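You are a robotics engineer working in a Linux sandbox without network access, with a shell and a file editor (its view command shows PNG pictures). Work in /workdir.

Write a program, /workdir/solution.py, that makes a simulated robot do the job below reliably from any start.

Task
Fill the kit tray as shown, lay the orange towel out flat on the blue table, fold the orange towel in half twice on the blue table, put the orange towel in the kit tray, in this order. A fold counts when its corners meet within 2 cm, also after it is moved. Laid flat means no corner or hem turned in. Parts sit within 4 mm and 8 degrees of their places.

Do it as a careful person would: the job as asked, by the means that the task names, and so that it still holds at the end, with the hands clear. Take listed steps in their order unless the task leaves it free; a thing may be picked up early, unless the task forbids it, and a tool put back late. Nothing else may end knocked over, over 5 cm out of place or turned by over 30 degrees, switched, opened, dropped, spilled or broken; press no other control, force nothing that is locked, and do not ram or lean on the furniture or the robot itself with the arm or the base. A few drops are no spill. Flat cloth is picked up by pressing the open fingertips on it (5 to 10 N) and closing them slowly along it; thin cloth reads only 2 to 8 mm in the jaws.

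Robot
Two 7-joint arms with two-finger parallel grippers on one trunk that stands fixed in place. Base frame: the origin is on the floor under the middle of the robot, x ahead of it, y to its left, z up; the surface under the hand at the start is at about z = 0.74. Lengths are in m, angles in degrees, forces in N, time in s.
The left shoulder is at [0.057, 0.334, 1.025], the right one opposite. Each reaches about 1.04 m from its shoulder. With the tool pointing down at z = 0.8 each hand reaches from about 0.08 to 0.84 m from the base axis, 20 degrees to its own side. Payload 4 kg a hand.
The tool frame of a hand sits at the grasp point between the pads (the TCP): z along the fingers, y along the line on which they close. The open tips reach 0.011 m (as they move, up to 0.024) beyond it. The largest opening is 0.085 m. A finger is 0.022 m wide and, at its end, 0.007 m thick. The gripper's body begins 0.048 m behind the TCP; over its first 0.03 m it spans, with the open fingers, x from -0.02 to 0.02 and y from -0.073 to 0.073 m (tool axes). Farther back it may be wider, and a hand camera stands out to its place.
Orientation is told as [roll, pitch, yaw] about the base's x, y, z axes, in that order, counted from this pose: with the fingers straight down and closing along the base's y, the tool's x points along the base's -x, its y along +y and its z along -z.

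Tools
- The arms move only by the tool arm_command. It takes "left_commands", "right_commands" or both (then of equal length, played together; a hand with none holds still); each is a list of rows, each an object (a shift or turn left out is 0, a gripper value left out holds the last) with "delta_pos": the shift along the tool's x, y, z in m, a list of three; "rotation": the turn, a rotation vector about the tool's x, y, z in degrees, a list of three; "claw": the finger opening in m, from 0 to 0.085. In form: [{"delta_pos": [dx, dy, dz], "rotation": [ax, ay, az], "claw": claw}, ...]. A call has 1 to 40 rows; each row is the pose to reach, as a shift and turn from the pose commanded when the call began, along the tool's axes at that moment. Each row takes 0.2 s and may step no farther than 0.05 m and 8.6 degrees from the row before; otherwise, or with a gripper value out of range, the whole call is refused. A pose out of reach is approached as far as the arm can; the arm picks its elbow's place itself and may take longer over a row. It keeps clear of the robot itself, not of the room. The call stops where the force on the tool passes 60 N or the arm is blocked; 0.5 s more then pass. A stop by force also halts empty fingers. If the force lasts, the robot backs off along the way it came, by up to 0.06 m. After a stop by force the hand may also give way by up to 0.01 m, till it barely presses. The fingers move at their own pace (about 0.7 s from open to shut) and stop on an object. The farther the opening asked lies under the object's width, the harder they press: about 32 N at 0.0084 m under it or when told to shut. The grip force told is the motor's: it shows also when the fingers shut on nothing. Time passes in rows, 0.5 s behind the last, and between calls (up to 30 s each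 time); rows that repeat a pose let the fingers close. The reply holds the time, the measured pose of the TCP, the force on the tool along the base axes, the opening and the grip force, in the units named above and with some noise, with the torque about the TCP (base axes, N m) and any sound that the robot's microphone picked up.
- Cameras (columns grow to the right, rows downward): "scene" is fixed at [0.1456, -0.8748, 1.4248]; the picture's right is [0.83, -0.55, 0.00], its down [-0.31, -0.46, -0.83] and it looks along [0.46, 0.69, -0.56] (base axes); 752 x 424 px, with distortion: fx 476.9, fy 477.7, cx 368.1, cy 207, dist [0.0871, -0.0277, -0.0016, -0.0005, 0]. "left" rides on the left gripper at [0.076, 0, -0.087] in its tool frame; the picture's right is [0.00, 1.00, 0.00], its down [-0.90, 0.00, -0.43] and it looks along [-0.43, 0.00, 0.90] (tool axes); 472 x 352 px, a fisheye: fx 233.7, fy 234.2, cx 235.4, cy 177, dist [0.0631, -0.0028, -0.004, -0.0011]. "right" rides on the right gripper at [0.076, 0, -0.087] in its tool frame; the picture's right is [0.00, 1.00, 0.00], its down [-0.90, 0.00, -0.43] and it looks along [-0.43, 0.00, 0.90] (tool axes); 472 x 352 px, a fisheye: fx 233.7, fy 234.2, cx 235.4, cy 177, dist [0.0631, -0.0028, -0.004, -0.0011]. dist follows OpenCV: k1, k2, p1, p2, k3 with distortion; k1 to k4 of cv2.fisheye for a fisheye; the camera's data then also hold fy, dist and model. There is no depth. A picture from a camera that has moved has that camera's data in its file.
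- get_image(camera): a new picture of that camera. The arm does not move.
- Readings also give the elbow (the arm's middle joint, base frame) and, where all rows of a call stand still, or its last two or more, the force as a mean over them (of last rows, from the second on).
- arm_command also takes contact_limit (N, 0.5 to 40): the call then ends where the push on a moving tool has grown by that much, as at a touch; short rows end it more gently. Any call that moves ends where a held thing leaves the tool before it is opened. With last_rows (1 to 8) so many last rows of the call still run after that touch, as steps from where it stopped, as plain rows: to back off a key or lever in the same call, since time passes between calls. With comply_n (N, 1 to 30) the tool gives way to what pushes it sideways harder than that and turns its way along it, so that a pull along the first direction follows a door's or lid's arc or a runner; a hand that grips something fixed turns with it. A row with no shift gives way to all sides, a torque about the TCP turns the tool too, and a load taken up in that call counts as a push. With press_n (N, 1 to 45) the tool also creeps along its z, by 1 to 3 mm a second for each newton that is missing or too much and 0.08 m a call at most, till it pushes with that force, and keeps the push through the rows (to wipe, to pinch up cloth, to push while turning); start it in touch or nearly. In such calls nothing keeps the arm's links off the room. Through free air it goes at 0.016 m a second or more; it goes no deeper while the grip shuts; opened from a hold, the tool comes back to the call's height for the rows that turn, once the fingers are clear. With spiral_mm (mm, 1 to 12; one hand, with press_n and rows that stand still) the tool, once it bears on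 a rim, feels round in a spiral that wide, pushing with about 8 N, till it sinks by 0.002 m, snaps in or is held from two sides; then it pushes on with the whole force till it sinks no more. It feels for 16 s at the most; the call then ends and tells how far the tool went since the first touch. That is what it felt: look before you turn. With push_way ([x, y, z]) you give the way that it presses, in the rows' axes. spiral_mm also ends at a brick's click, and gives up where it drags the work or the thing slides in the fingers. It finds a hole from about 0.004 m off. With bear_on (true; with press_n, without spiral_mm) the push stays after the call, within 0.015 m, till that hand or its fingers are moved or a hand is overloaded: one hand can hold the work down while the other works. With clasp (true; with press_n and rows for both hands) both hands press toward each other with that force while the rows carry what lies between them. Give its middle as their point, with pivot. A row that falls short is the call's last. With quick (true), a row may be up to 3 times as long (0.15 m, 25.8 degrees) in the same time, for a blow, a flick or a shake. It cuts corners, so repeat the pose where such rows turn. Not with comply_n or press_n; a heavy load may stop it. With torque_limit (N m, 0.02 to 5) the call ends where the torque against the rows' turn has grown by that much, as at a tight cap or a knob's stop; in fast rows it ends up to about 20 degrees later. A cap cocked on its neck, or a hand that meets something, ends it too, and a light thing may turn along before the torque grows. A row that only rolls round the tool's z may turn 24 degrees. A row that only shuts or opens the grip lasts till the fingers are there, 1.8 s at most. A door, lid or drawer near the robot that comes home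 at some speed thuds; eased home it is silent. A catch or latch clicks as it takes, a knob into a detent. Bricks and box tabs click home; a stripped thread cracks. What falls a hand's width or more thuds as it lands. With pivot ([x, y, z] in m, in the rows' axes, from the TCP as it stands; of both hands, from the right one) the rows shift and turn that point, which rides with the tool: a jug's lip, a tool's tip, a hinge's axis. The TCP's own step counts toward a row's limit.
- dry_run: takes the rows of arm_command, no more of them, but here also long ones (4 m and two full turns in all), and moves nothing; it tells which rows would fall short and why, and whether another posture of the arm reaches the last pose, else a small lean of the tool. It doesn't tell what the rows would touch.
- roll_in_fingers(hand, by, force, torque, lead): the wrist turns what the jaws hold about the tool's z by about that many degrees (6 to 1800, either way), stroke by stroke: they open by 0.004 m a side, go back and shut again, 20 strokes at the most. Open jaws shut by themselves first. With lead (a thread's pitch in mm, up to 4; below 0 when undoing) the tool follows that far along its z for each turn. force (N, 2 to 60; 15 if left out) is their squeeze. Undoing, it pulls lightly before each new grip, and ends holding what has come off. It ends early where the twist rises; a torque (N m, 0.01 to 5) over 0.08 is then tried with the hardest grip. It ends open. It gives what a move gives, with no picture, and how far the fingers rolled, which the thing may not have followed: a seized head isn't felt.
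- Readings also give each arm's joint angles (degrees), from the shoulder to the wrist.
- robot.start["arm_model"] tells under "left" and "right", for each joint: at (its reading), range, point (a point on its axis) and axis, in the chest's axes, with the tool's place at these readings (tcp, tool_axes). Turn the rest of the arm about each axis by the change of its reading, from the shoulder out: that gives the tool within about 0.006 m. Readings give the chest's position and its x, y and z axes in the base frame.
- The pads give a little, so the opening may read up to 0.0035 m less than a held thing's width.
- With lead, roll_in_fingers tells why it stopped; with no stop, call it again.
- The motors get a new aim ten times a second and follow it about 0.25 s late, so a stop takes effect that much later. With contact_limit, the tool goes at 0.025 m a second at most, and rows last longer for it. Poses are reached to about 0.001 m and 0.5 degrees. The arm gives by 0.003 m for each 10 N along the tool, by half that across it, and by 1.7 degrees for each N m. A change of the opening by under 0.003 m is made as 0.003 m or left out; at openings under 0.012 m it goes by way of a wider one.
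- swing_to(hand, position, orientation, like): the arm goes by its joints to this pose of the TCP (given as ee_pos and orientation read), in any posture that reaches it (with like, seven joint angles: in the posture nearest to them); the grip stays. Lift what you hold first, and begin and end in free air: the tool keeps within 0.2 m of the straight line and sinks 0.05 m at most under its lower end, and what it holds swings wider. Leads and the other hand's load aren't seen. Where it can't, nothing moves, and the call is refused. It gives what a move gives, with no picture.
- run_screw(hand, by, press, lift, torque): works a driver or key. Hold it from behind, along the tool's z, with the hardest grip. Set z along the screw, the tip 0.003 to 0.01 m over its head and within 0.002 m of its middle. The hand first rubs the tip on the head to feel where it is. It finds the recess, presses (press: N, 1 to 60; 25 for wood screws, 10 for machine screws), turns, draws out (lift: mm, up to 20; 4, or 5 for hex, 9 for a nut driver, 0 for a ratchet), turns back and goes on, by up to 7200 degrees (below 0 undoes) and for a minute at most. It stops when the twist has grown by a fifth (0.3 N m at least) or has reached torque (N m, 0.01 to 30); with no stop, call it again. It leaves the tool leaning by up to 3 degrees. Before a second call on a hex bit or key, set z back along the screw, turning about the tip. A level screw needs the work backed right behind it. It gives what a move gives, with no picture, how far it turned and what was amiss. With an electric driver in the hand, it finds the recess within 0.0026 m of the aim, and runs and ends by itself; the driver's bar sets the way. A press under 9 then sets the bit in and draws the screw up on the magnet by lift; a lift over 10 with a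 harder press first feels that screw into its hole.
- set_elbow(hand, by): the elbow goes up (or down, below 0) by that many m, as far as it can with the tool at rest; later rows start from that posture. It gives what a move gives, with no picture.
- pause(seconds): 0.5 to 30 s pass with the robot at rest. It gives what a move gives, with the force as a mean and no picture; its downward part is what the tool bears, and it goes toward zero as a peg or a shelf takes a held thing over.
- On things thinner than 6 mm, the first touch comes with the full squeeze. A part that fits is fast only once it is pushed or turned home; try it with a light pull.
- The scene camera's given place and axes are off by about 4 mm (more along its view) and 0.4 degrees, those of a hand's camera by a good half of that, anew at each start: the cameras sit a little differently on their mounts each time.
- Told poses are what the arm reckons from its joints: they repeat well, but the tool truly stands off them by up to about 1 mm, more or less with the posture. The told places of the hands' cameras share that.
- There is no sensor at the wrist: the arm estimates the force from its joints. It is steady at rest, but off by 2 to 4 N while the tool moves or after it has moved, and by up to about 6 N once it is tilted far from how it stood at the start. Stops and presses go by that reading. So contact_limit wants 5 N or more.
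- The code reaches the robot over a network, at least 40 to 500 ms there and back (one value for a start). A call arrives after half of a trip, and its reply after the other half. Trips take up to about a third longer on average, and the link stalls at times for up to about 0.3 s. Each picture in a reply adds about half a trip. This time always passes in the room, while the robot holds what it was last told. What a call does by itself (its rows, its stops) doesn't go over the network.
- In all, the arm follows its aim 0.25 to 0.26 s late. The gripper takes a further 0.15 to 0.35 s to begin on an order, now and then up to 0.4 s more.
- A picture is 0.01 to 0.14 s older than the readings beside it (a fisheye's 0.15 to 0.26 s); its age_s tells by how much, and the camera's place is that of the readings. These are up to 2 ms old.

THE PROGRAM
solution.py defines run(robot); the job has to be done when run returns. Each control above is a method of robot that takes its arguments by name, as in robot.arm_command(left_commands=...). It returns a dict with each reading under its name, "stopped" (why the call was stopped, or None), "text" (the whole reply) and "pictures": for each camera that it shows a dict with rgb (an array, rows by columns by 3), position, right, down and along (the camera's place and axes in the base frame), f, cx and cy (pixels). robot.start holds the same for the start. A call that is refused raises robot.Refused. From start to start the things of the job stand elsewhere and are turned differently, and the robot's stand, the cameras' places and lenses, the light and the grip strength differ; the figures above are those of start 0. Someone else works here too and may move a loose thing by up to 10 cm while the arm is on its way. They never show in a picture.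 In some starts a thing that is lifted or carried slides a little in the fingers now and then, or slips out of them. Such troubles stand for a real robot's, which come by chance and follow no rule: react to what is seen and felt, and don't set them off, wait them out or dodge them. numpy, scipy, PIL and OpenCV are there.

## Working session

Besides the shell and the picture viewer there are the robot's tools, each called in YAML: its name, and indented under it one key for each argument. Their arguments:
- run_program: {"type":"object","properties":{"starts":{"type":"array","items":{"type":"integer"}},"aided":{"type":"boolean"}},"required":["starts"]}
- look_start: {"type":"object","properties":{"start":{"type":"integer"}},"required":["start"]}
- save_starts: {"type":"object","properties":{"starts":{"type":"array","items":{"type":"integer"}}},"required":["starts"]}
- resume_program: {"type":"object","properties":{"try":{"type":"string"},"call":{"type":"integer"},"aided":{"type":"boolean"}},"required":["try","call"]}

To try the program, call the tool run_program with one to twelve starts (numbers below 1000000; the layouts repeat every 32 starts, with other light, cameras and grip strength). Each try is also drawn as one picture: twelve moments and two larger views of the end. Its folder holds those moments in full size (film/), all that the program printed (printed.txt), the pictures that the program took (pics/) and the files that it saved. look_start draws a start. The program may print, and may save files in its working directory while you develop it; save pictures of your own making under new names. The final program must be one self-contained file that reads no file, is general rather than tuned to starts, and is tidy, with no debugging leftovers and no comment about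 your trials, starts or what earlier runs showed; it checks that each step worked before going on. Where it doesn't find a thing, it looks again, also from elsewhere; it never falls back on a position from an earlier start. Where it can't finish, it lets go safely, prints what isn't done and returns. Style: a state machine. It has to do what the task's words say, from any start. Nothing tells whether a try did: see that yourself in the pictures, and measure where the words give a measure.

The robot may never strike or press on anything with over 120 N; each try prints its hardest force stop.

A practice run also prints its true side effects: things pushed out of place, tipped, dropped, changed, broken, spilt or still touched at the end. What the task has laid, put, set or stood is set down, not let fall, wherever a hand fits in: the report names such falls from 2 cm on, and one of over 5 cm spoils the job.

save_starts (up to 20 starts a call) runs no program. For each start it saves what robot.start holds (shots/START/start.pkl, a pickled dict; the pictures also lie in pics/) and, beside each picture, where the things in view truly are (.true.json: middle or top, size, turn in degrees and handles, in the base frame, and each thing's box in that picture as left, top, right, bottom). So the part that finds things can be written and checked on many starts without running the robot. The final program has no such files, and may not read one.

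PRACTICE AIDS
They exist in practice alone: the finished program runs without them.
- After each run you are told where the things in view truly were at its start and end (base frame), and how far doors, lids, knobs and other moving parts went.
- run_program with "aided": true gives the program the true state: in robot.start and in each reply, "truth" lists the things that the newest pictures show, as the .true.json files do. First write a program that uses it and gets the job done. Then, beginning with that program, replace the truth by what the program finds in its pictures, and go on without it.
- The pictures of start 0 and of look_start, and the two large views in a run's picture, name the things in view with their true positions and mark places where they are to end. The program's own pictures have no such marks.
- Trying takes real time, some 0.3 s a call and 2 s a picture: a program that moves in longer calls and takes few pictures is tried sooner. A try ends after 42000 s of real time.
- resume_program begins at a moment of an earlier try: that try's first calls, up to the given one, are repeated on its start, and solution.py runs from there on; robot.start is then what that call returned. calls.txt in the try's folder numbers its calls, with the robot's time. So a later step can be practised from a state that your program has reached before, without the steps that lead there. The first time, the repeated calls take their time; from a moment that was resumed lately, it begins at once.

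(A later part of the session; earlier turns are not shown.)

```bash
cd /workdir && cat src/f_job.py
```

```text
# ---------------------------------------------------------------- looking and travelling

TRAVEL_Z = 0.91
# Ways to look at a spot, in order of preference: the hand's tilt and the slant of the line of sight.
FROM_ABOVE = ((12, 0), (22, 10), (32, 20), (42, 30), (55, 42))
OBLIQUELY = ((-5, -27), (35, 30), (45, 38), (10, -12), (55, 45))


class Robot(Arms):
    """The arms with their cameras."""

    def __init__(self, robot):
        super().__init__(robot)
        self.mount_error = {}

    def view(self, hand):
        picture = self.robot.get_image(camera=hand)["pictures"][hand]
        view = View(picture, self.pose(hand), np.clip(self.width(hand), 0, OPEN))
        return view.remounted(self.mount_error.get(hand, np.zeros(6)))

    @staticmethod
    def viewpoint(hand, target, height, turn=0.0, ways=FROM_ABOVE):
        """A pose for looking at the target, turned as nearly as can be by that much from the arm's line."""
        for easing, (tilt, slant) in itertools.product((1, 0.7, 0.4, 0), ways):
            head = azimuth(target - SHOULDER[hand]) + easing * turn
            camera = target + height * (UP - np.tan(np.radians(slant)) * unit(head))
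            pose = Pose.of_camera(camera, head, tilt)
            if in_reach(hand, pose):
                return pose
        raise Setback(f"the {hand} hand cannot look there")

    @staticmethod
    def rest_pose(hand):
        bearing = 55 * SIDE[hand]
        return Pose(at_height(SHOULDER[hand] + 0.54 * unit(bearing), 1.04), bearing, 15)

    def route(self, hand, goal):
        """A way over the tops of the things on the table that keeps the wrist away from the shoulder."""
        start, end = self.pose(hand).raised_to(TRAVEL_Z), goal.raised_to(TRAVEL_Z)
        outward = (start.p + end.p) / 2 - SHOULDER[hand]
        stretch = max(np.hypot(*outward[:2]), min(0.54, *(flat_distance(pose.p, SHOULDER[hand]) for pose in (start, end))))
        bearing, turn = azimuth(outward), (wrist_turn(hand, start) + wrist_turn(hand, end)) / 2
        halfway = SHOULDER[hand] + at_height(stretch * unit(bearing), outward[2])
        return [start, Pose(halfway, bearing + turn, (start.tilt + end.tilt) / 2, (start.roll + end.roll) / 2), end, goal]

    def travel(self, goals, claw=None):
        self.move({hand: self.route(hand, goal) for hand, goal in goals.items()}, claw=claw)
        if any(self.is_bent_back(hand) for hand in goals):
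            raise Setback("an elbow has swung behind its shoulder")

    def rest(self, *hands):
        """Parks hands out to their own sides, in the plain posture."""
        routes = {hand: self.route(hand, self.rest_pose(hand)) for hand in hands
                  if flat_distance(self.pose(hand).p, self.rest_pose(hand).p) > 0.02}
        stopped = routes and self.follow(routes)
        for hand in hands:
            if stopped or self.is_twisted(hand):
                self.unwind(hand, self.rest_pose(hand))

    def make_way_for(self, hand):
        self.rest(*(other for other in HANDS if other != hand))

    def look(self, poses):
        """Pictures from the given pose of each hand."""
        self.travel(poses, claw=OPEN)
        self.stay(poses, [None])
        return [self.view(hand) for hand in poses]

    def look_round(self, hand, target, height, turns, ways=FROM_ABOVE):
        self.make_way_for(hand)
        return [self.look({hand: self.viewpoint(hand, target, height, turn, ways)})[0] for turn in turns]

    def lower_until_touch(self, hand, depth, step=0.003):
        self.follow({hand: [self.pose(hand).shifted(-depth * UP)]}, step=step, contact_limit=7)

    def pinch(self, pinches, press=7):
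        """Presses the open fingertips on the cloth and closes them slowly along it."""
        hands = [pinch.hand for pinch in pinches]
        opening = pinches[0].opening
        self.travel({pinch.hand: pinch.pose.shifted(0.025 * UP) for pinch in pinches}, claw=opening)
        self.follow({pinch.hand: [pinch.pose.shifted(0.003 * UP)] for pinch in pinches}, step=0.005, contact_limit=12)
        self.stay(hands, [None] * 4, press_n=press)
        self.work_one_finger({pinch.hand: pinch.inward for pinch in pinches}, opening, 0.0, press_n=press)
        log("GRIP", [self.width(hand) for hand in hands])

    def hands_with_cloth(self):
        return [hand for hand in HANDS if 0.0012 < self.width(hand) < 0.03]

    def carry_cloth(self, paths, step=0.03):
        self.move(paths, step=step)
        if not set(paths) <= set(self.hands_with_cloth()):
            raise Setback("the towel has slipped out")

    def release_cloth(self, outward, sweep, sink=0.0):
        """Opens each hand toward its azimuth, and strokes the cloth out that way with the other finger."""
        self.work_one_finger({hand: way + 180 for hand, way in outward.items()}, 0.004, 0.05)
        ends = {hand: reaching(hand, self.pose(hand).tips() + sweep * unit(way) - sink * UP, self.pose(hand).head)
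                for hand, way in outward.items()}
        self.move({hand: [end, end.shifted(0.04 * UP)] for hand, end in ends.items()}, step=0.01)


def nearer_hand(point):
    return min(HANDS, key=lambda hand: flat_distance(point, SHOULDER[hand]))


# ---------------------------------------------------------------- the job

HANGING = 0.365
# Depth on the table and height of the fingertips. The low hem is dragged first, so that it trails.
LAYING_BACK = ((0.3, HANGING), (0.42, HANGING), (0.42, 0.315), (0.32, 0.28), (0.16, 0.265), (0.22, HANGING),
               *[(0.42, HANGING)] * 3, (0.42, 0.315), (0.32, 0.285), (0.19, 0.17), (0.09, 0.05), (0.05, 0.01))
LAYING_FORTH = ((0.2, HANGING), (-0.05, HANGING), (-0.05, 0.27), (0.1, 0.25), (0.22, 0.15), (0.31, 0.05), (0.355, 0.01))
# Place along the table and height of the fingertips.
TRAILING_PATH = (0.1, 0.45), (0.25, 0.48), (0.25, 0.42), (0.13, 0.37), (-0.17, 0.07), (-0.25, 0.012)
# Distance short of the far hem, height of the fingertips and the left hand's turn.
FIRST_FOLD = (0.18, 0.06, -135), (0.2, 0.18, -100), (0.14, 0.15, -80), (0.08, 0.1, -65), (0.04, 0.05, -52), (0.026, 0.018, -45)
# Distance short of the right edge and height of the fingertips.
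SECOND_FOLD = (0.28, 0.045), (0.23, 0.1), (0.17, 0.118), (0.11, 0.1), (0.065, 0.06), (0.046, 0.028)
# Distance short of the last place, height of the fingertips and the hand's roll.
STOWING_PATH = *[(0.165, 0.26, 0)] * 4, (0.16, 0.185, 0), (0, 0.022, 11)


class Job:
    """A state machine: each state is a method that returns the next state."""

    def __init__(self, robot):
        self.robot = Robot(robot)
        self.refusal = robot.Refused
        self.table = self.tray = self.towel = self.transfer = self.held = None
        self.loose = {}  # the parts outside their pockets, as last seen
        self.filled = []
        self.by_near_hem, self.area_before = True, 0.0  # of the last try at spreading the towel
        self.setbacks = 0

    def run(self):
        state = self.get_bearings
        while state:
            log("STATE", state.__name__)
            try:
                state = state()
            except (Setback, self.refusal) as trouble:
                log("SETBACK", trouble)
                self.setbacks += 1
                state = self.recover if self.setbacks < 12 else None

    @property
    def variation(self):
        """A small shift that makes each new look a different one."""
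        return -0.06 * np.sin(2.0 * self.setbacks)

    def recover(self):
        """Sets down what is held, clears the hands and starts the stage afresh."""
        robot = self.robot
        grasp, self.held = self.held, None
        if grasp and robot.width(grasp.hand) > grasp.span - 0.008:
            here = robot.pose(grasp.hand)
            terrain = self.terrain(without=grasp.part.kind)
            spots = nearest(terrain.free_spots(0.05), here.p, 30)
            if (transfer := plan_set_down(grasp, here.tilt, spots, terrain)):
                path = carry_path(grasp, here, transfer.place, terrain, clearance=0.025)
                robot.follow({grasp.hand: path + [transfer.place.shifted(0.025 * UP)]})
            robot.lower_until_touch(grasp.hand, 0.16, step=0.005)
        if grasp:
            robot.stay([grasp.hand], [grasp.span + POCKET_PLAY, None])
        if not self.wanted and (holders := robot.hands_with_cloth()):
            return self.trail_towel
        for hand in HANDS:
            robot.follow({hand: [robot.pose(hand).raised_to(TRAVEL_Z + 0.02)]})
        robot.rest(*HANDS)
        if not self.robot.mount_error:
            return self.get_bearings
        return self.survey if self.wanted else self.inspect_towel

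    def get_bearings(self):
        """Finds the table and the tray, and calibrates the camera that will work there."""
        robot = self.robot
        poses = {hand: Pose(np.array([0.55 + self.variation, 0.32 * SIDE[hand], 1.1]), 0, 20) for hand in HANDS}
        for hand in HANDS:
            robot.unwind(hand, poses[hand])
        views = robot.look(poses)
        self.table = find_table(views)
        self.tray = find_tray(self.table, views)
        if not self.tray:
            raise Setback("the tray is not in sight")
        hand = nearer_hand(self.tray.origin)
        views = robot.look_round(hand, at_height(self.tray.origin, Tray.INSERT_Z), 0.23, (-80, 0, 80))
        robot.mount_error[hand] = calibrate(self.tray, views)
        self.see_tray([view.remounted(robot.mount_error[hand]) for view in views])
        return self.survey

    # ------------------------------------------------------------ filling the tray

    @property
    def wanted(self):
        """The next part on the card."""
        return next((kind for kind in KIT if kind not in self.filled), None)

    def terrain(self, without=None):
        parts = [seated(kind, self.tray) for kind in self.filled]
        parts += [part for kind, part in self.loose.items() if kind is not without]
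        return Terrain(self.table, self.tray, parts, [self.towel.outline] if self.wanted else [])

    def see_tray(self, views):
        """Follows the tray, which is light and shifts. Returns whether it was seen."""
        tray, share = max((fit_tray(self.tray, view) for view in views), key=lambda fit: fit[1])
        tray = tray if share > 0.45 else find_tray(self.table, views)
        self.tray = tray or self.tray
        check_tray(self, share)
        return tray is not None

    def survey(self):
        """Looks over the whole table."""
        robot, table = self.robot, self.table
        shift = self.variation
        targets = {"left": table.point(0.22 + shift, table.left_end - 0.18 + shift),
                   "right": self.tray.point(-0.1 + shift, 0.0)}
        views = robot.look({hand: robot.viewpoint(hand, targets[hand], 0.44) for hand in HANDS})
        farther_in = targets["left"] - 0.27 * unit(table.ahead + 90)
        views += robot.look({"left": robot.viewpoint("left", farther_in, 0.44, turn=20)})
        self.see_tray(views)
        self.towel = Towel(table, views)
        for kind in KIT:
            if kind not in self.filled and (part := find_part(kind, views, table, self.tray)):
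                self.loose[kind] = part
                check_part(self, part, "survey")
            elif kind is self.wanted:
                raise Setback(f"the {kind.name} is not in sight")
        return self.choose_move

    def choose_move(self):
        """Looks closely at the next part, and ticks it off or plans its next move."""
        kind, rough = self.wanted, self.loose[self.wanted].middle
        views = self.robot.look_round(nearer_hand(rough), at_height(rough, 0.77), 0.25, (-45, 45), OBLIQUELY)
        part = find_part(kind, views, self.table, self.tray)
        if not part:
            raise Setback(f"the {kind.name} is not where it was")
        self.loose[kind] = part
        check_part(self, part, "close" + " SEATED" * part.is_seated)
        if part.is_seated:
            self.filled.append(self.loose.pop(kind).kind)
            return self.survey if self.wanted else self.inspect_towel
        self.transfer = plan_transfer(part, self.tray, self.terrain(without=kind))
        if not self.transfer:
            return self.nudge_part
        log("PLAN", self.transfer.grasp.hand, self.transfer.grasp.pose, self.transfer.place, self.transfer.cost, self.transfer.into_pocket)
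        return self.pick_part

    def nudge_part(self):
        robot, kind = self.robot, self.wanted
        nudge = plan_nudge(self.loose[kind], self.terrain(without=kind))
        if not nudge:
            raise Setback(f"no hand gets at the {kind.name}")
        hand, start = nudge.grasp.hand, nudge.grasp.pose
        robot.make_way_for(hand)
        robot.travel({hand: start.shifted(0.012 * UP)}, claw=NUDGE_OPENING)
        robot.lower_until_touch(hand, 0.03)
        stroke = [robot.pose(hand).shifted(nudge.place.p - start.p)] * 3
        robot.follow({hand: stroke}, step=0.002, press_n=6, push_way=(-UP @ start.axes).tolist())
        return self.choose_move

    def pick_part(self):
        robot, grasp = self.robot, self.transfer.grasp
        hand, kind = grasp.hand, self.wanted
        robot.make_way_for(hand)
        lift = UP * (grasp.part.points[:, 2].max() + 0.04 - grasp.pose.p[2])
        robot.travel({hand: grasp.pose.shifted(lift)}, claw=grasp.span + 0.03)
        robot.stay([hand], [None])
        match = Match(kind, robot.view(hand))
        part = refine(grasp.part, [match], step=0.002)
        check_part(self, part, "again q%.2f" % match.quality(part))
        if match.quality(part) < 0.1 or flat_distance(part.middle, grasp.part.middle) > 0.012:
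            raise Setback(f"the {kind.name} has moved")
        turn = Rotation.from_matrix(part.axes @ grasp.part.axes.T)
        pose = Pose(part.middle + turn.apply(grasp.pose.p - grasp.part.middle),
                    grasp.pose.head + turn.as_rotvec(degrees=True)[2], grasp.pose.tilt)
        robot.move({hand: [pose.shifted(lift - 0.008 * UP)] * 2}, claw=grasp.opening)
        robot.move({hand: [pose]}, step=0.01, contact_limit=12)
        pose = robot.pose(hand)
        centring = pose.axes[:, 1] * ((pose.p - part.middle) @ pose.axes[:, 1])
        self.held = Grasp(hand, pose, part.moved(*centring))
        robot.stay([hand], [grasp.span + 0.004, grasp.span - 0.010, None])
        if not grasp.is_held_at(robot.width(hand)):
            raise Setback(f"the fingers did not close on the {kind.name}")
        return self.carry_part

    def check_hold(self):
        if not self.held.is_held_at(self.robot.width(self.held.hand)):
            raise Setback(f"the {self.wanted.name} has slipped out")

    def carry_part(self):
        robot, grasp, place = self.robot, self.held, self.transfer.place
        path = carry_path(grasp, grasp.pose, place, self.terrain(without=self.wanted))
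        log("CARRY", len(path), np.round([p.p[2] - grasp.pose.p[2] for p in path[::3]], 3))
        robot.move({grasp.hand: path}, step=0.025)
        self.check_hold()
        return self.insert_part if self.transfer.into_pocket else self.set_part_down

    def let_part_go(self):
        """Opens the fingers as far as the neighbours allow, and draws them up."""
        self.check_hold()
        robot, grasp, terrain = self.robot, self.held, self.terrain(without=self.wanted)
        pose = robot.pose(grasp.hand)
        roomy = (play for play in (0.02, 0.012, 0.007)
                 if terrain.overlap(pose.p + hand_points(grasp.span + play) @ pose.axes.T, 0.002) < 0.003)
        robot.stay([grasp.hand], [grasp.span + next(roomy, POCKET_PLAY), None])
        self.loose[self.wanted], self.held = grasp.carried_to(pose), None
        robot.move({grasp.hand: [robot.pose(grasp.hand).raised_to(TRAVEL_Z)]}, step=0.025)

    def set_part_down(self):
        hand = self.held.hand
        self.robot.move({hand: [self.transfer.place.shifted(0.013 * UP)]}, step=0.015)
        self.robot.lower_until_touch(hand, 0.025)
        self.let_part_go()
        return self.choose_move

    def insert_part(self):
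        """Lowers the part into its pocket, feeling round for it if it lands on the rim."""
        robot, grasp, kind = self.robot, self.held, self.wanted
        hand, before = grasp.hand, self.tray
        depth = Tray.INSERT_Z - Tray.SEAT_Z
        robot.stay([hand], [None])
        self.see_tray([robot.view(hand)])
        check_part(self, grasp.carried_to(robot.pose(hand)), "held")
        if flat_distance(before.pocket(kind), self.tray.pocket(kind)) > 0.015:
            raise Setback("the tray has moved")
        planned = self.transfer.place
        place = grasp.setting_on(self.tray.pocket(kind), planned.head + self.tray.ahead - before.ahead, planned.tilt)

        def left_to_go():
            log("DEPTH %.1f" % (1e3 * (robot.pose(hand).p[2] - place.p[2])))
            return robot.pose(hand).p[2] - place.p[2]

        above = place.shifted((depth + 0.015) * UP)
        robot.move({hand: [above.raised_to(robot.pose(hand).p[2]), above]}, step=0.015)
        robot.follow({hand: [above.shifted(-0.003 * UP), place.shifted(-0.006 * UP)]}, step=0.003, contact_limit=7)
        self.check_hold()
        if abs(left_to_go() - depth) < 0.007:
            robot.stay([hand], [None, None], press_n=10, spiral_mm=6, push_way=(-UP @ place.axes).tolist())
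        if left_to_go() > depth - 0.007:
            raise Setback(f"the {kind.name} does not go into its pocket")
        self.let_part_go()
        return self.choose_move

    # ------------------------------------------------------------ the towel

    @property
    def lane(self):
        """Where along the table the towel is laid: before the robot, but clear of the tray and the card."""
        return max(0.0, self.table.coordinates(self.tray.origin)[1] + 0.44)

    def see_towel(self, layers=1, target=None, height=0.45):
        target = self.table.point(0.19, self.lane) if target is None else target
        views = self.robot.look_round(nearer_hand(self.tray.origin), target, height, (10, -45))
        self.towel = Towel(self.table, views, TABLE_Z + layers * LAYER / 2)
        check_towel(self, layers)
        return self.towel

    def inspect_towel(self):
        return self.fold_once if self.see_towel().is_flat else self.pick_towel_up

    def take_one_layer(self, pinches):
        robot = self.robot
        robot.pinch(pinches, press=7 if pinches[0].slope else 5)
        again = [pinch.on_top() for pinch in pinches if robot.width(pinch.hand) > 0.0062 and pinch.on_top().pose]
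        if again:
            robot.release_cloth({pinch.hand: pinch.inward + 180 for pinch in again}, 0.0)
            robot.pinch(again, press=5)
        robot.carry_cloth({pinch.hand: [robot.pose(pinch.hand).shifted(0.08 * UP)] for pinch in pinches})

    def pick_towel_up(self):
        """Takes the towel by the ends of a hem if one shows, else by a single corner."""
        if self.towel.area < self.area_before + 0.01 * TOWEL_SIDE ** 2:
            self.by_near_hem = not self.by_near_hem
        self.area_before = self.towel.area
        if hem := plan_hem(self.towel, self.terrain(), self.by_near_hem):
            pinches, self.by_near_hem = hem
            self.take_one_layer(pinches)
            return self.spread_towel
        pinch = plan_single_pinch(self.towel, self.terrain())
        self.robot.make_way_for(pinch.hand)
        self.take_one_layer([pinch])
        return self.trail_towel

    def undo_first_fold(self):
        far_right, far_left = self.towel.outermost[2:]
        self.take_one_layer([Pinch.of_corner(*choice).on_top() for choice in zip(HANDS, (far_left, far_right))])
        return self.spread_towel

    def undo_both_folds(self):
        self.take_one_layer([Pinch.of_corner("right", self.towel.outermost[1]).on_top()])
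        self.area_before = 0.0
        return self.trail_towel

    def spread_towel(self):
        """Lets the towel hang, draws its hem taut, and lays it down with that hem last."""
        robot, table = self.robot, self.table
        stations, turn = (LAYING_BACK, 45) if self.by_near_hem else (LAYING_FORTH, -45)

        def paths(half_gap, stations):
            return {hand: [reaching(hand, table.point(depth, self.lane + side * half_gap, TABLE_Z + height),
                                    table.ahead + side * turn) for depth, height in stations]
                    for hand, side in SIDE.items()}

        robot.carry_cloth(paths(0.125, stations[:2]))
        robot.follow({hand: [robot.pose(hand).shifted(0.022 * side * unit(table.ahead + 90))]
                      for hand, side in SIDE.items()}, step=0.002, contact_limit=5)
        half_gap = flat_distance(*(robot.pose(hand).tips() for hand in HANDS)) / 2
        log("GAP %.3f" % half_gap, robot.width("left"), robot.width("right"))
        robot.carry_cloth(paths(half_gap, stations[2:]))
        robot.release_cloth({hand: table.ahead + side * (turn + 90) for hand, side in SIDE.items()}, 0.04, 0.005)
        return self.inspect_towel

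    def trail_towel(self):
        """Lets the towel hang from one hand and draws it out along the table, which brings a hem to light."""
        robot, table = self.robot, self.table
        hand, *others = robot.hands_with_cloth()
        if others:
            robot.stay(others, [0.05])
        here = robot.pose(hand)
        robot.carry_cloth({hand: [reaching(hand, here.tips() + 0.05 * UP, here.head)]})
        robot.make_way_for(hand)
        side = SIDE[hand]
        robot.carry_cloth({hand: [reaching(hand, table.point(0.2, self.lane + 0.03 + side * along, TABLE_Z + height),
                                           table.ahead) for along, height in TRAILING_PATH]})
        robot.release_cloth({hand: table.ahead - 90 * side}, 0.04)
        return self.inspect_towel

    def glance(self, hand, layers, find, expected):
        """Where a corner or an edge of the towel lies by now, as a hand sees it in mid-fold."""
        self.robot.stay([hand], [None])
        seen = find(Towel(self.table, [self.robot.view(hand)], TABLE_Z + layers * LAYER / 2), expected)
        check_glance(self, hand, layers, seen, expected)
        return seen if flat_distance(seen, expected) < 0.1 / layers else expected

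    def fold_once(self):
        """Lifts the near corners, which draws the far hem into easy reach, and lays them on its corners."""
        robot = self.robot
        near_left, near_right, far_right, far_left = self.towel.outermost
        robot.pinch([Pinch(hand, corner.point, corner.inward, wrap(corner.inward - 90 * SIDE[hand]))
                     for hand, corner in zip(HANDS, (near_left, near_right))])

        def paths(left, right, stations):
            hem = Frame((left + right) / 2, azimuth(left - right) - 90)
            return {hand: [reaching(hand, hem.point(0.001 * side - 0.005 - short, side * self.HALF1 - self.SKEW, TABLE_Z + height),
                                    hem.ahead + side * turn) for short, height, turn in stations]
                    for hand, side in SIDE.items()}

        ends = [corner.point - 0.155 * unit(self.table.ahead) for corner in (far_left, far_right)]
        robot.carry_cloth(paths(*ends, FIRST_FOLD[:-2]))
        ends = [self.glance(hand, 1, Towel.corner_near, end) for hand, end in zip(HANDS, ends)]
        robot.carry_cloth(paths(*ends, FIRST_FOLD[-2:]), step=0.02)
        robot.release_cloth({hand: robot.pose(hand).head + 90 * side for hand, side in SIDE.items()}, 0.05, 0.007)
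        return self.check_first_fold

    HALF1, SKEW, AT2, AT4 = 0.145, 0.011, 0.07, 0.06

    def side_edge(self, side, at):
        """The point of the folded towel's left or right edge where it is taken."""
        corner = self.towel.outermost[3 if side == "left" else 2]
        return self.towel.edge_near(self.towel.stretch(corner.index, 0, at * SIDE[side])[-1])

    def close_up(self, corners):
        robot = self.robot
        views = robot.look({hand: robot.viewpoint(hand, corner.point, 0.17) for hand, corner in corners.items()})
        log("CLOSE", len(views))
        return views

    def check_first_fold(self):
        towel = self.see_towel(2, self.towel.box.mean(0) - 0.04 * unit(self.table.ahead), 0.33)
        self.close_up({"left": towel.outermost[3], "right": towel.outermost[2]})
        return self.fold_again

    def fold_again(self):
        """Takes both layers at the left edge and lays them on the right one."""
        robot, hand = self.robot, "left"
        rightward = azimuth(self.towel.box[2] - self.towel.box[3])
        pinch = Pinch(hand, self.side_edge("left", self.AT2), rightward, rightward + 90, 0.056, 0.008, 9)
        robot.make_way_for(hand)
        robot.pinch([pinch], press=10)

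        def path(edge, stations):
            return {hand: [reaching(hand, edge - short * unit(rightward) - 0.005 * unit(rightward + 90) + height * UP, pinch.head)
                           for short, height in stations]}

        target = self.side_edge("right", self.AT2)
        robot.carry_cloth(path(target, SECOND_FOLD[:-2]), step=0.02)
        shift = (self.glance(hand, 3, Towel.edge_near, target) - target) @ unit(rightward)
        robot.carry_cloth(path(target + shift * unit(rightward), SECOND_FOLD[-2:]), step=0.02)
        robot.release_cloth({hand: rightward}, 0.045, 0.003)
        return self.check_second_fold

    def check_second_fold(self):
        towel = self.see_towel(4, self.towel.box.mean(0) - 0.11 * unit(self.table.ahead + 90), 0.28)
        self.close_up({"right": towel.outermost[2]})
        return self.stow_towel

    def stow_towel(self):
        """Takes the towel by its four corners, and lays it into the tray with these last."""
        robot, hand, tray, box = self.robot, "right", self.tray, self.towel.box
        inward = azimuth(box[0] - box[1]) + 45
        pinch = Pinch(hand, self.towel.outermost[2].point, inward, inward - 90, self.OPEN4, 0.004, 0.88 / self.OPEN4)
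        robot.pinch([pinch], press=9)
        log("TILT", pinch.pose.tilt)
        bed = Frame(tray.point((Tray.NEAR_END - Tray.INSERT_HALF_DEPTH) / 2, 0), tray.ahead + 45)
        last = 0.01 - flat_distance(robot.pose(hand).tips(), box.mean(0))
        path = [reaching(hand, robot.pose(hand).tips() + 0.12 * unit(inward) + 0.25 * UP, pinch.head)]
        path += [replace(reaching(hand, bed.point(last + short, 0, TABLE_Z + height), bed.ahead - 90)) if not roll else
                 Pose.of_tips(bed.point(last + short, 0, TABLE_Z + height), bed.ahead - 90, 0, roll)
                 for short, height, roll in STOWING_PATH]
        robot.carry_cloth({hand: path}, step=0.018)
        robot.stay([hand], [None] * 3, press_n=8)
        robot.work_one_finger({hand: bed.ahead}, 0.012, pinch.opening, press_n=8)
        robot.move({hand: [robot.pose(hand).shifted(0.08 * UP)]}, step=0.02)
        return self.check_stowed

    OPEN4 = 0.078

    def check_stowed(self):
        towel = self.see_towel(5, self.tray.point(-0.16, 0.0), 0.28)
        self.close_up({"right": towel.outermost[1]})
        return self.finish

    def finish(self):
        self.robot.rest(*HANDS)


def run(robot):
    try: Trial(Spy(robot)).run()
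    except Exception: log(__import__('traceback').format_exc())
```

```bash
cd /workdir && cat src/a_motion.py src/b_view.py
```

```text
import copy
import itertools
from dataclasses import dataclass, replace
from functools import cached_property, lru_cache

import cv2
import numpy as np
from scipy import ndimage
from scipy.optimize import least_squares
from scipy.sparse import csr_matrix
from scipy.sparse.csgraph import dijkstra
from scipy.spatial import cKDTree
from scipy.spatial.transform import Rotation

# ---------------------------------------------------------------- geometry

HANDS = ("left", "right")
SIDE = {"left": 1.0, "right": -1.0}
SHOULDER = {hand: np.array([0.057, 0.334 * SIDE[hand], 1.025]) for hand in HANDS}
UPPER_ARM, FOREARM, WRIST_BEHIND_TCP = 0.42, 0.314, 0.31
WRIST_REACH = 0.718
OPEN = 0.085
TABLE_Z = 0.74
UP = np.array([0.0, 0.0, 1.0])


class Setback(Exception):
    """A step did not work out; the state machine looks again and retries."""


def unit(angle):
    """The level unit vector with this azimuth (degrees)."""
    return np.array([np.cos(np.radians(angle)), np.sin(np.radians(angle)), 0.0])


def azimuth(v):
    return float(np.degrees(np.arctan2(v[1], v[0])))


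def wrap(angle, period=360.0):
    return (angle + period / 2) % period - period / 2


def at_height(p, z):
    return np.array([p[0], p[1], z])


def flat_distance(a, b):
    return float(np.hypot(a[0] - b[0], a[1] - b[1]))


def tip_length(width):
    """How far the fingertips stand beyond the TCP at this opening."""
    return np.sqrt(0.0575 ** 2 - (width / 2 - 0.0055) ** 2) - 0.033


def box_points(x, y, z, spacing=0.008):
    """Points that fill a box, given by its ranges."""
    ticks = [np.linspace(a, b, int(abs(b - a) / spacing) + 2) for a, b in (x, y, z)]
    return np.stack(np.meshgrid(*ticks), -1).reshape(-1, 3)


def finger_boxes(width):
    """The pads and links of both fingers in the tool frame."""
    tip, half = tip_length(width), width / 2
    pieces = [(0.011, half, half + 0.007, tip - 0.040, tip),
              (0.008, half, half + 0.012, tip - 0.040, tip - 0.007),
              (0.014, half, half + 0.016, tip - 0.046, tip - 0.038),
              (0.017, half, half + 0.034, tip - 0.070, tip - 0.046)]
    return [box_points((-x, x), (side * inner, side * outer), (back, front), 0.01)
            for x, inner, outer, back, front in pieces for side in (1, -1)]


@lru_cache
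def hand_points(width):
    """The whole hand with its camera and wrist, in the tool frame."""
    return np.vstack(finger_boxes(width) + [
        box_points((-0.020, 0.020), (-0.073, 0.073), (-0.078, -0.048), 0.016),
        box_points((-0.040, 0.040), (-0.045, 0.045), (-0.140, -0.078), 0.02),
        box_points((-0.062, 0.100), (-0.030, 0.030), (-0.140, -0.078), 0.02),
        box_points((-0.045, 0.045), (-0.045, 0.045), (-0.350, -0.140), 0.05)])


@dataclass(frozen=True)
class Pose:
    """A TCP pose. head: azimuth of the camera's side of the hand; tilt: how far the
    fingers point that way; roll: a turn about that level direction."""
    p: np.ndarray
    head: float
    tilt: float = 0.0
    roll: float = 0.0

    @cached_property
    def axes(self):
        turn = Rotation.from_euler("ZXY", [self.head + 180, -self.roll, self.tilt], degrees=True)
        return turn.as_matrix() * [-1, 1, -1]

    @classmethod
    def of_tips(cls, point, head, tilt=0.0, roll=0.0, width=0.0):
        """The pose that has the middle of the fingertips at the point."""
        pose = cls(np.asarray(point, float), head, tilt, roll)
        return pose.shifted(-pose.axes[:, 2] * tip_length(width))

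    @classmethod
    def of_camera(cls, point, head, tilt):
        """The pose that has the hand camera at the point; tilt 25 looks straight down."""
        pose = cls(np.asarray(point, float), head, tilt)
        return pose.shifted(-pose.axes @ [0.076, 0.0, -0.087])

    @classmethod
    def of_turn(cls, point, turn):
        """From the rotation that the robot's orientation readings describe."""
        yaw, roll, tilt = turn.as_euler("ZXY", degrees=True)
        return cls(np.asarray(point, float), wrap(yaw - 180), tilt, -roll)

    def leaning(self, toward, angle):
        """Swung about the shut fingertips, so that they point that much more toward an azimuth."""
        swing = Rotation.from_rotvec(angle * unit(toward - 90), degrees=True)
        return Pose.of_turn(self.tips() + swing.apply(self.p - self.tips()),
                            swing * Rotation.from_matrix(self.axes * [-1, 1, -1]))

    def tips(self, width=0.0):
        return self.p + self.axes[:, 2] * tip_length(width)

    def shifted(self, by):
        return replace(self, p=self.p + by)

    def raised_to(self, z):
        return replace(self, p=at_height(self.p, max(z, self.p[2])))


def wrist_turn(hand, pose):
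    """How far the hand is turned from the middle of its last joint's range."""
    return wrap(pose.head - azimuth(pose.p - SHOULDER[hand]))


def in_reach(hand, pose):
    """Whether the arm gets there with its elbow up and ahead of the shoulder."""
    wrist = pose.p - WRIST_BEHIND_TCP * pose.axes[:, 2] - SHOULDER[hand]
    return (0.28 < np.linalg.norm(wrist) < WRIST_REACH and abs(wrist_turn(hand, pose)) < 140
            and np.linalg.norm(wrist - UP * UPPER_ARM) > FOREARM + 0.03)


# ---------------------------------------------------------------- arms

class Arms:
    """Moves both arms through poses given in the base frame."""

    def __init__(self, robot):
        self.robot = robot
        self.reading = robot.pause(seconds=0.5)

    def pose(self, hand):
        turn = Rotation.from_euler("xyz", self.reading[hand + "_orientation"], degrees=True)
        return Pose.of_turn(self.reading[hand + "_ee_pos"], turn)

    def width(self, hand):
        return self.reading[hand + "_width"]

    def force(self, hand):
        return np.array(self.reading[hand + "_contact_force"])

    def follow(self, paths, step=0.045, claw=None, **options):
        """Takes each hand through its list of poses, in step with the other hand.
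        Returns why the move was stopped, or None."""
        rows = self._interpolate(paths, step)
        count = len(next(iter(rows.values())))
        for first in range(0, count, 40):
            commands = {hand + "_commands": self._relative(hand, poses[first:first + 40], claw)
                        for hand, poses in rows.items()}
            self.reading = self.robot.arm_command(**commands, **options)
            if self.reading["stopped"]:
                return self.reading["stopped"]
            if any(np.linalg.norm(self.pose(hand).p - poses[:first + 40][-1].p) > 0.02
                   for hand, poses in rows.items()):
                return "out of reach"
        return None

    def move(self, paths, **options):
        """As follow, for moves that have to arrive."""
        stopped = self.follow(paths, **options)
        if stopped:
            raise Setback(f"a move ended early ({stopped})")

    def stay(self, hands, claws, **options):
        """Rows without a shift, one for each finger opening (None keeps it)."""
        rows = [{} if claw is None else {"claw": float(claw)} for claw in claws]
        rows = [dict(row, delta_pos=[0.0, 0.0, 0.0]) for row in rows]
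        self.reading = self.robot.arm_command(**{hand + "_commands": rows for hand in hands}, **options)

    def work_one_finger(self, still, start, end, **options):
        """Changes the opening slowly, and shifts each hand so that the finger toward its azimuth stays put."""
        claws = np.linspace(start, end, int(abs(end - start) / 0.004) + 1)
        commands = {hand + "_commands": [
            {"claw": float(claw), "delta_pos": (unit(way) @ self.pose(hand).axes * (start - before) / 2).tolist()}
            for before, claw in zip([*claws, end], [*claws[1:], end, end])] for hand, way in still.items()}
        self.reading = self.robot.arm_command(**commands, **options)

    def is_bent_back(self, hand):
        return self.reading[hand + "_joint angles"][1] < -10

    def is_twisted(self, hand):
        joints = self.reading[hand + "_joint angles"]
        return self.is_bent_back(hand) or abs(joints[2]) > 40 or joints[3] < 0 or abs(joints[4]) > 100

    def unwind(self, hand, pose):
        """Goes to the pose by the joints, into the plain elbow-up posture."""
        like = [-azimuth(pose.p - SHOULDER[hand]), 15, 0, 95, 0, 50, 0]
        self.reading = self.robot.swing_to(hand=hand, position=pose.p.tolist(), like=like,
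                                           orientation=[0.0, pose.tilt, wrap(pose.head + 180)])

    def _interpolate(self, paths, step):
        def numbers(hand, pose):
            head = azimuth(pose.p - SHOULDER[hand]) + wrist_turn(hand, pose)
            return [*pose.p, head, pose.tilt, pose.roll]

        knots = np.array([[numbers(hand, pose) for pose in [self.pose(hand), *path]]
                          for hand, path in paths.items()])
        rows = []
        for a, b in zip(knots.swapaxes(0, 1), knots.swapaxes(0, 1)[1:]):
            shift = np.linalg.norm((b - a)[:, :3], axis=1).max()
            turn = np.linalg.norm((b - a)[:, 3:], axis=1).max()
            n = int(max(shift / step, turn / 7.0)) + 1
            rows += [a + (b - a) * (i + 1) / n for i in range(n)]
        return {hand: [Pose(row[k, :3], *row[k, 3:]) for row in rows] for k, hand in enumerate(paths)}

    def _relative(self, hand, poses, claw):
        start = self.pose(hand)
        back = start.axes.T
        grip = {} if claw is None else {"claw": float(claw)}
        return [{"delta_pos": (back @ (pose.p - start.p)).tolist(),
                 "rotation": Rotation.from_matrix(back @ pose.axes).as_rotvec(degrees=True).tolist(),
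                 **grip} for pose in poses]


# ---------------------------------------------------------------- pictures

UNSEEN, OTHER, TABLE, DARK, GREY, LIGHT, BLUISH, PURPLE, BLUE, GREEN, YELLOW, RED, ORANGE = range(13)
TABLE_COLOUR = np.float32([0.45, 0.61, 0.79])


def classify(rgb):
    """Colour classes of a picture that is balanced on the table's blue."""
    hue, sat, value = cv2.split(cv2.cvtColor(rgb, cv2.COLOR_RGB2HSV))
    coloured = sat * value > 0.07
    grey = ~coloured | (value < 0.22) | (sat < 0.31 + 0.25 * np.maximum(0, 0.7 - value))
    yellow_from = 65 - 40 * sat
    rules = [(BLUE, coloured & (abs(hue - 217) < 14) & (sat > 0.70 - 0.1 * value)),
             (TABLE, ~grey & (hue > 195) & (hue < 217)),
             (BLUISH, ~grey & (hue >= 217) & (hue <= 231)),
             (PURPLE, coloured & (abs(hue - 262) < 31) & (sat > 0.31)),
             (GREEN, coloured & (abs(hue - 145) < 45) & (sat > 0.25)),
             (RED, coloured & (abs(wrap(hue + 12)) < 20) & (sat > 0.45)),
             (YELLOW, coloured & (hue > yellow_from) & (hue < 85) & (sat > 0.25)),
             (ORANGE, coloured & (hue > 8) & (hue <= yellow_from) & (sat > 0.25)),
             (DARK, grey & (value < 0.3)),
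             (GREY, grey & (value < 0.62)),
             (LIGHT, grey)]
    return np.select([mask for _, mask in rules], [label for label, _ in rules], OTHER).astype(np.uint8)


def largest_blob(mask):
    labels, count = ndimage.label(mask)
    return labels == 1 + np.argmax(np.bincount(labels.ravel())[1:]) if count else mask


def convex_fill(canvas, pixels, value):
    hull = cv2.convexHull(np.round(np.clip(pixels, -1e4, 1e4) * 16).astype(np.int32))
    cv2.fillConvexPoly(canvas, hull, value, shift=4)


def climb(score, start, steps, halvings):
    """Pattern search for the greatest score. Returns the place and its score."""
    place, steps = np.array(start, float), np.array(steps, float)
    best = score(place)
    for _ in range(halvings):
        for _ in range(12):
            before = best
            for move in np.vstack([np.diag(steps), -np.diag(steps)]):
                if move.any() and (value := score(place + move)) > best:
                    place, best = place + move, value
            if best == before:
                break
        steps /= 2
    return place, best


class View:
    """One picture of a hand camera, with its geometry and colour classes."""

    def __init__(self, picture, pose, width):
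        self.pose, self.width = pose, width
        self.position = np.array(picture["position"])
        self.axes = np.array([picture[name] for name in ("right", "down", "along")])
        self.focus = np.array([picture["f"], picture["fy"]])
        self.centre = np.array([picture["cx"], picture["cy"]])
        self.lens = np.poly1d([*picture["dist"][::-1], 1.0])
        rgb = cv2.GaussianBlur(np.asarray(picture["rgb"], np.float32) / 255, (0, 0), 0.6)
        self.rgb = rgb * self._balance(rgb)
        self.labels = classify(self.rgb)
        self._blank_hand()

    def remounted(self, mount_error):
        """The same picture, with the camera shifted and turned on its mount."""
        view = copy.copy(self)
        view.position = self.position + self.pose.axes @ mount_error[:3]
        view.axes = Rotation.from_rotvec(self.pose.axes @ mount_error[3:], degrees=True).apply(self.axes)
        return view

    def project(self, points):
        d = (np.asarray(points) - self.position) @ self.axes.T
        across = np.hypot(d[..., 0], d[..., 1]) + 1e-12
        angle = np.minimum(np.arctan2(across, d[..., 2]), 1.5)
        return d[..., :2] * (angle * self.lens(angle ** 2) / across)[..., None] * self.focus + self.centre

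    def on_plane(self, pixels, z):
        """Where the rays through these pixels meet a level plane."""
        d = (np.asarray(pixels, float) - self.centre) / self.focus
        bent = np.linalg.norm(d, axis=-1, keepdims=True) + 1e-12
        angles = np.linspace(0, 1.5, 300)
        angle = np.interp(bent, angles * self.lens(angles ** 2), angles)
        ray = np.concatenate([d / bent * np.sin(angle), np.cos(angle)], -1) @ self.axes
        return self.position + ray * (z - self.position[2]) / np.minimum(ray[..., 2:], -1e-3)

    def sample(self, image, points, interpolation=cv2.INTER_LINEAR):
        """The image's values at a two-dimensional array of points."""
        return cv2.remap(image, self.project(points).astype(np.float32), None, interpolation)

    def labels_at(self, points):
        return self.sample(self.labels, points, cv2.INTER_NEAREST)

    @staticmethod
    def _balance(rgb):
        hue, sat, value = cv2.split(cv2.cvtColor(rgb, cv2.COLOR_RGB2HSV))
        table = (abs(hue - 205) < 25) & (sat > 0.12) & (value > 0.35)
        if table.sum() < 500:
            return np.ones(3, np.float32)
        chroma = sat * value
        table &= chroma > 0.75 * np.percentile(chroma[table], 80)
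        return TABLE_COLOUR / np.median(rgb[table], axis=0)

    def _blank_hand(self):
        hidden = np.zeros_like(self.labels)
        for box in finger_boxes(self.width):
            convex_fill(hidden, self.project(self.pose.p + box @ self.pose.axes.T), 1)
        rows, columns = np.indices(hidden.shape)
        right, down = (columns - self.centre[0]) / self.focus[0], (rows - self.centre[1]) / self.focus[1]
        hidden[(np.hypot(right, down) > 1.18) | (down > 0.58) | ((down > 0.4) & (abs(right) > 0.4))] = 1
        self.labels[cv2.dilate(hidden, np.ones((7, 7), np.uint8)) > 0] = UNSEEN
```

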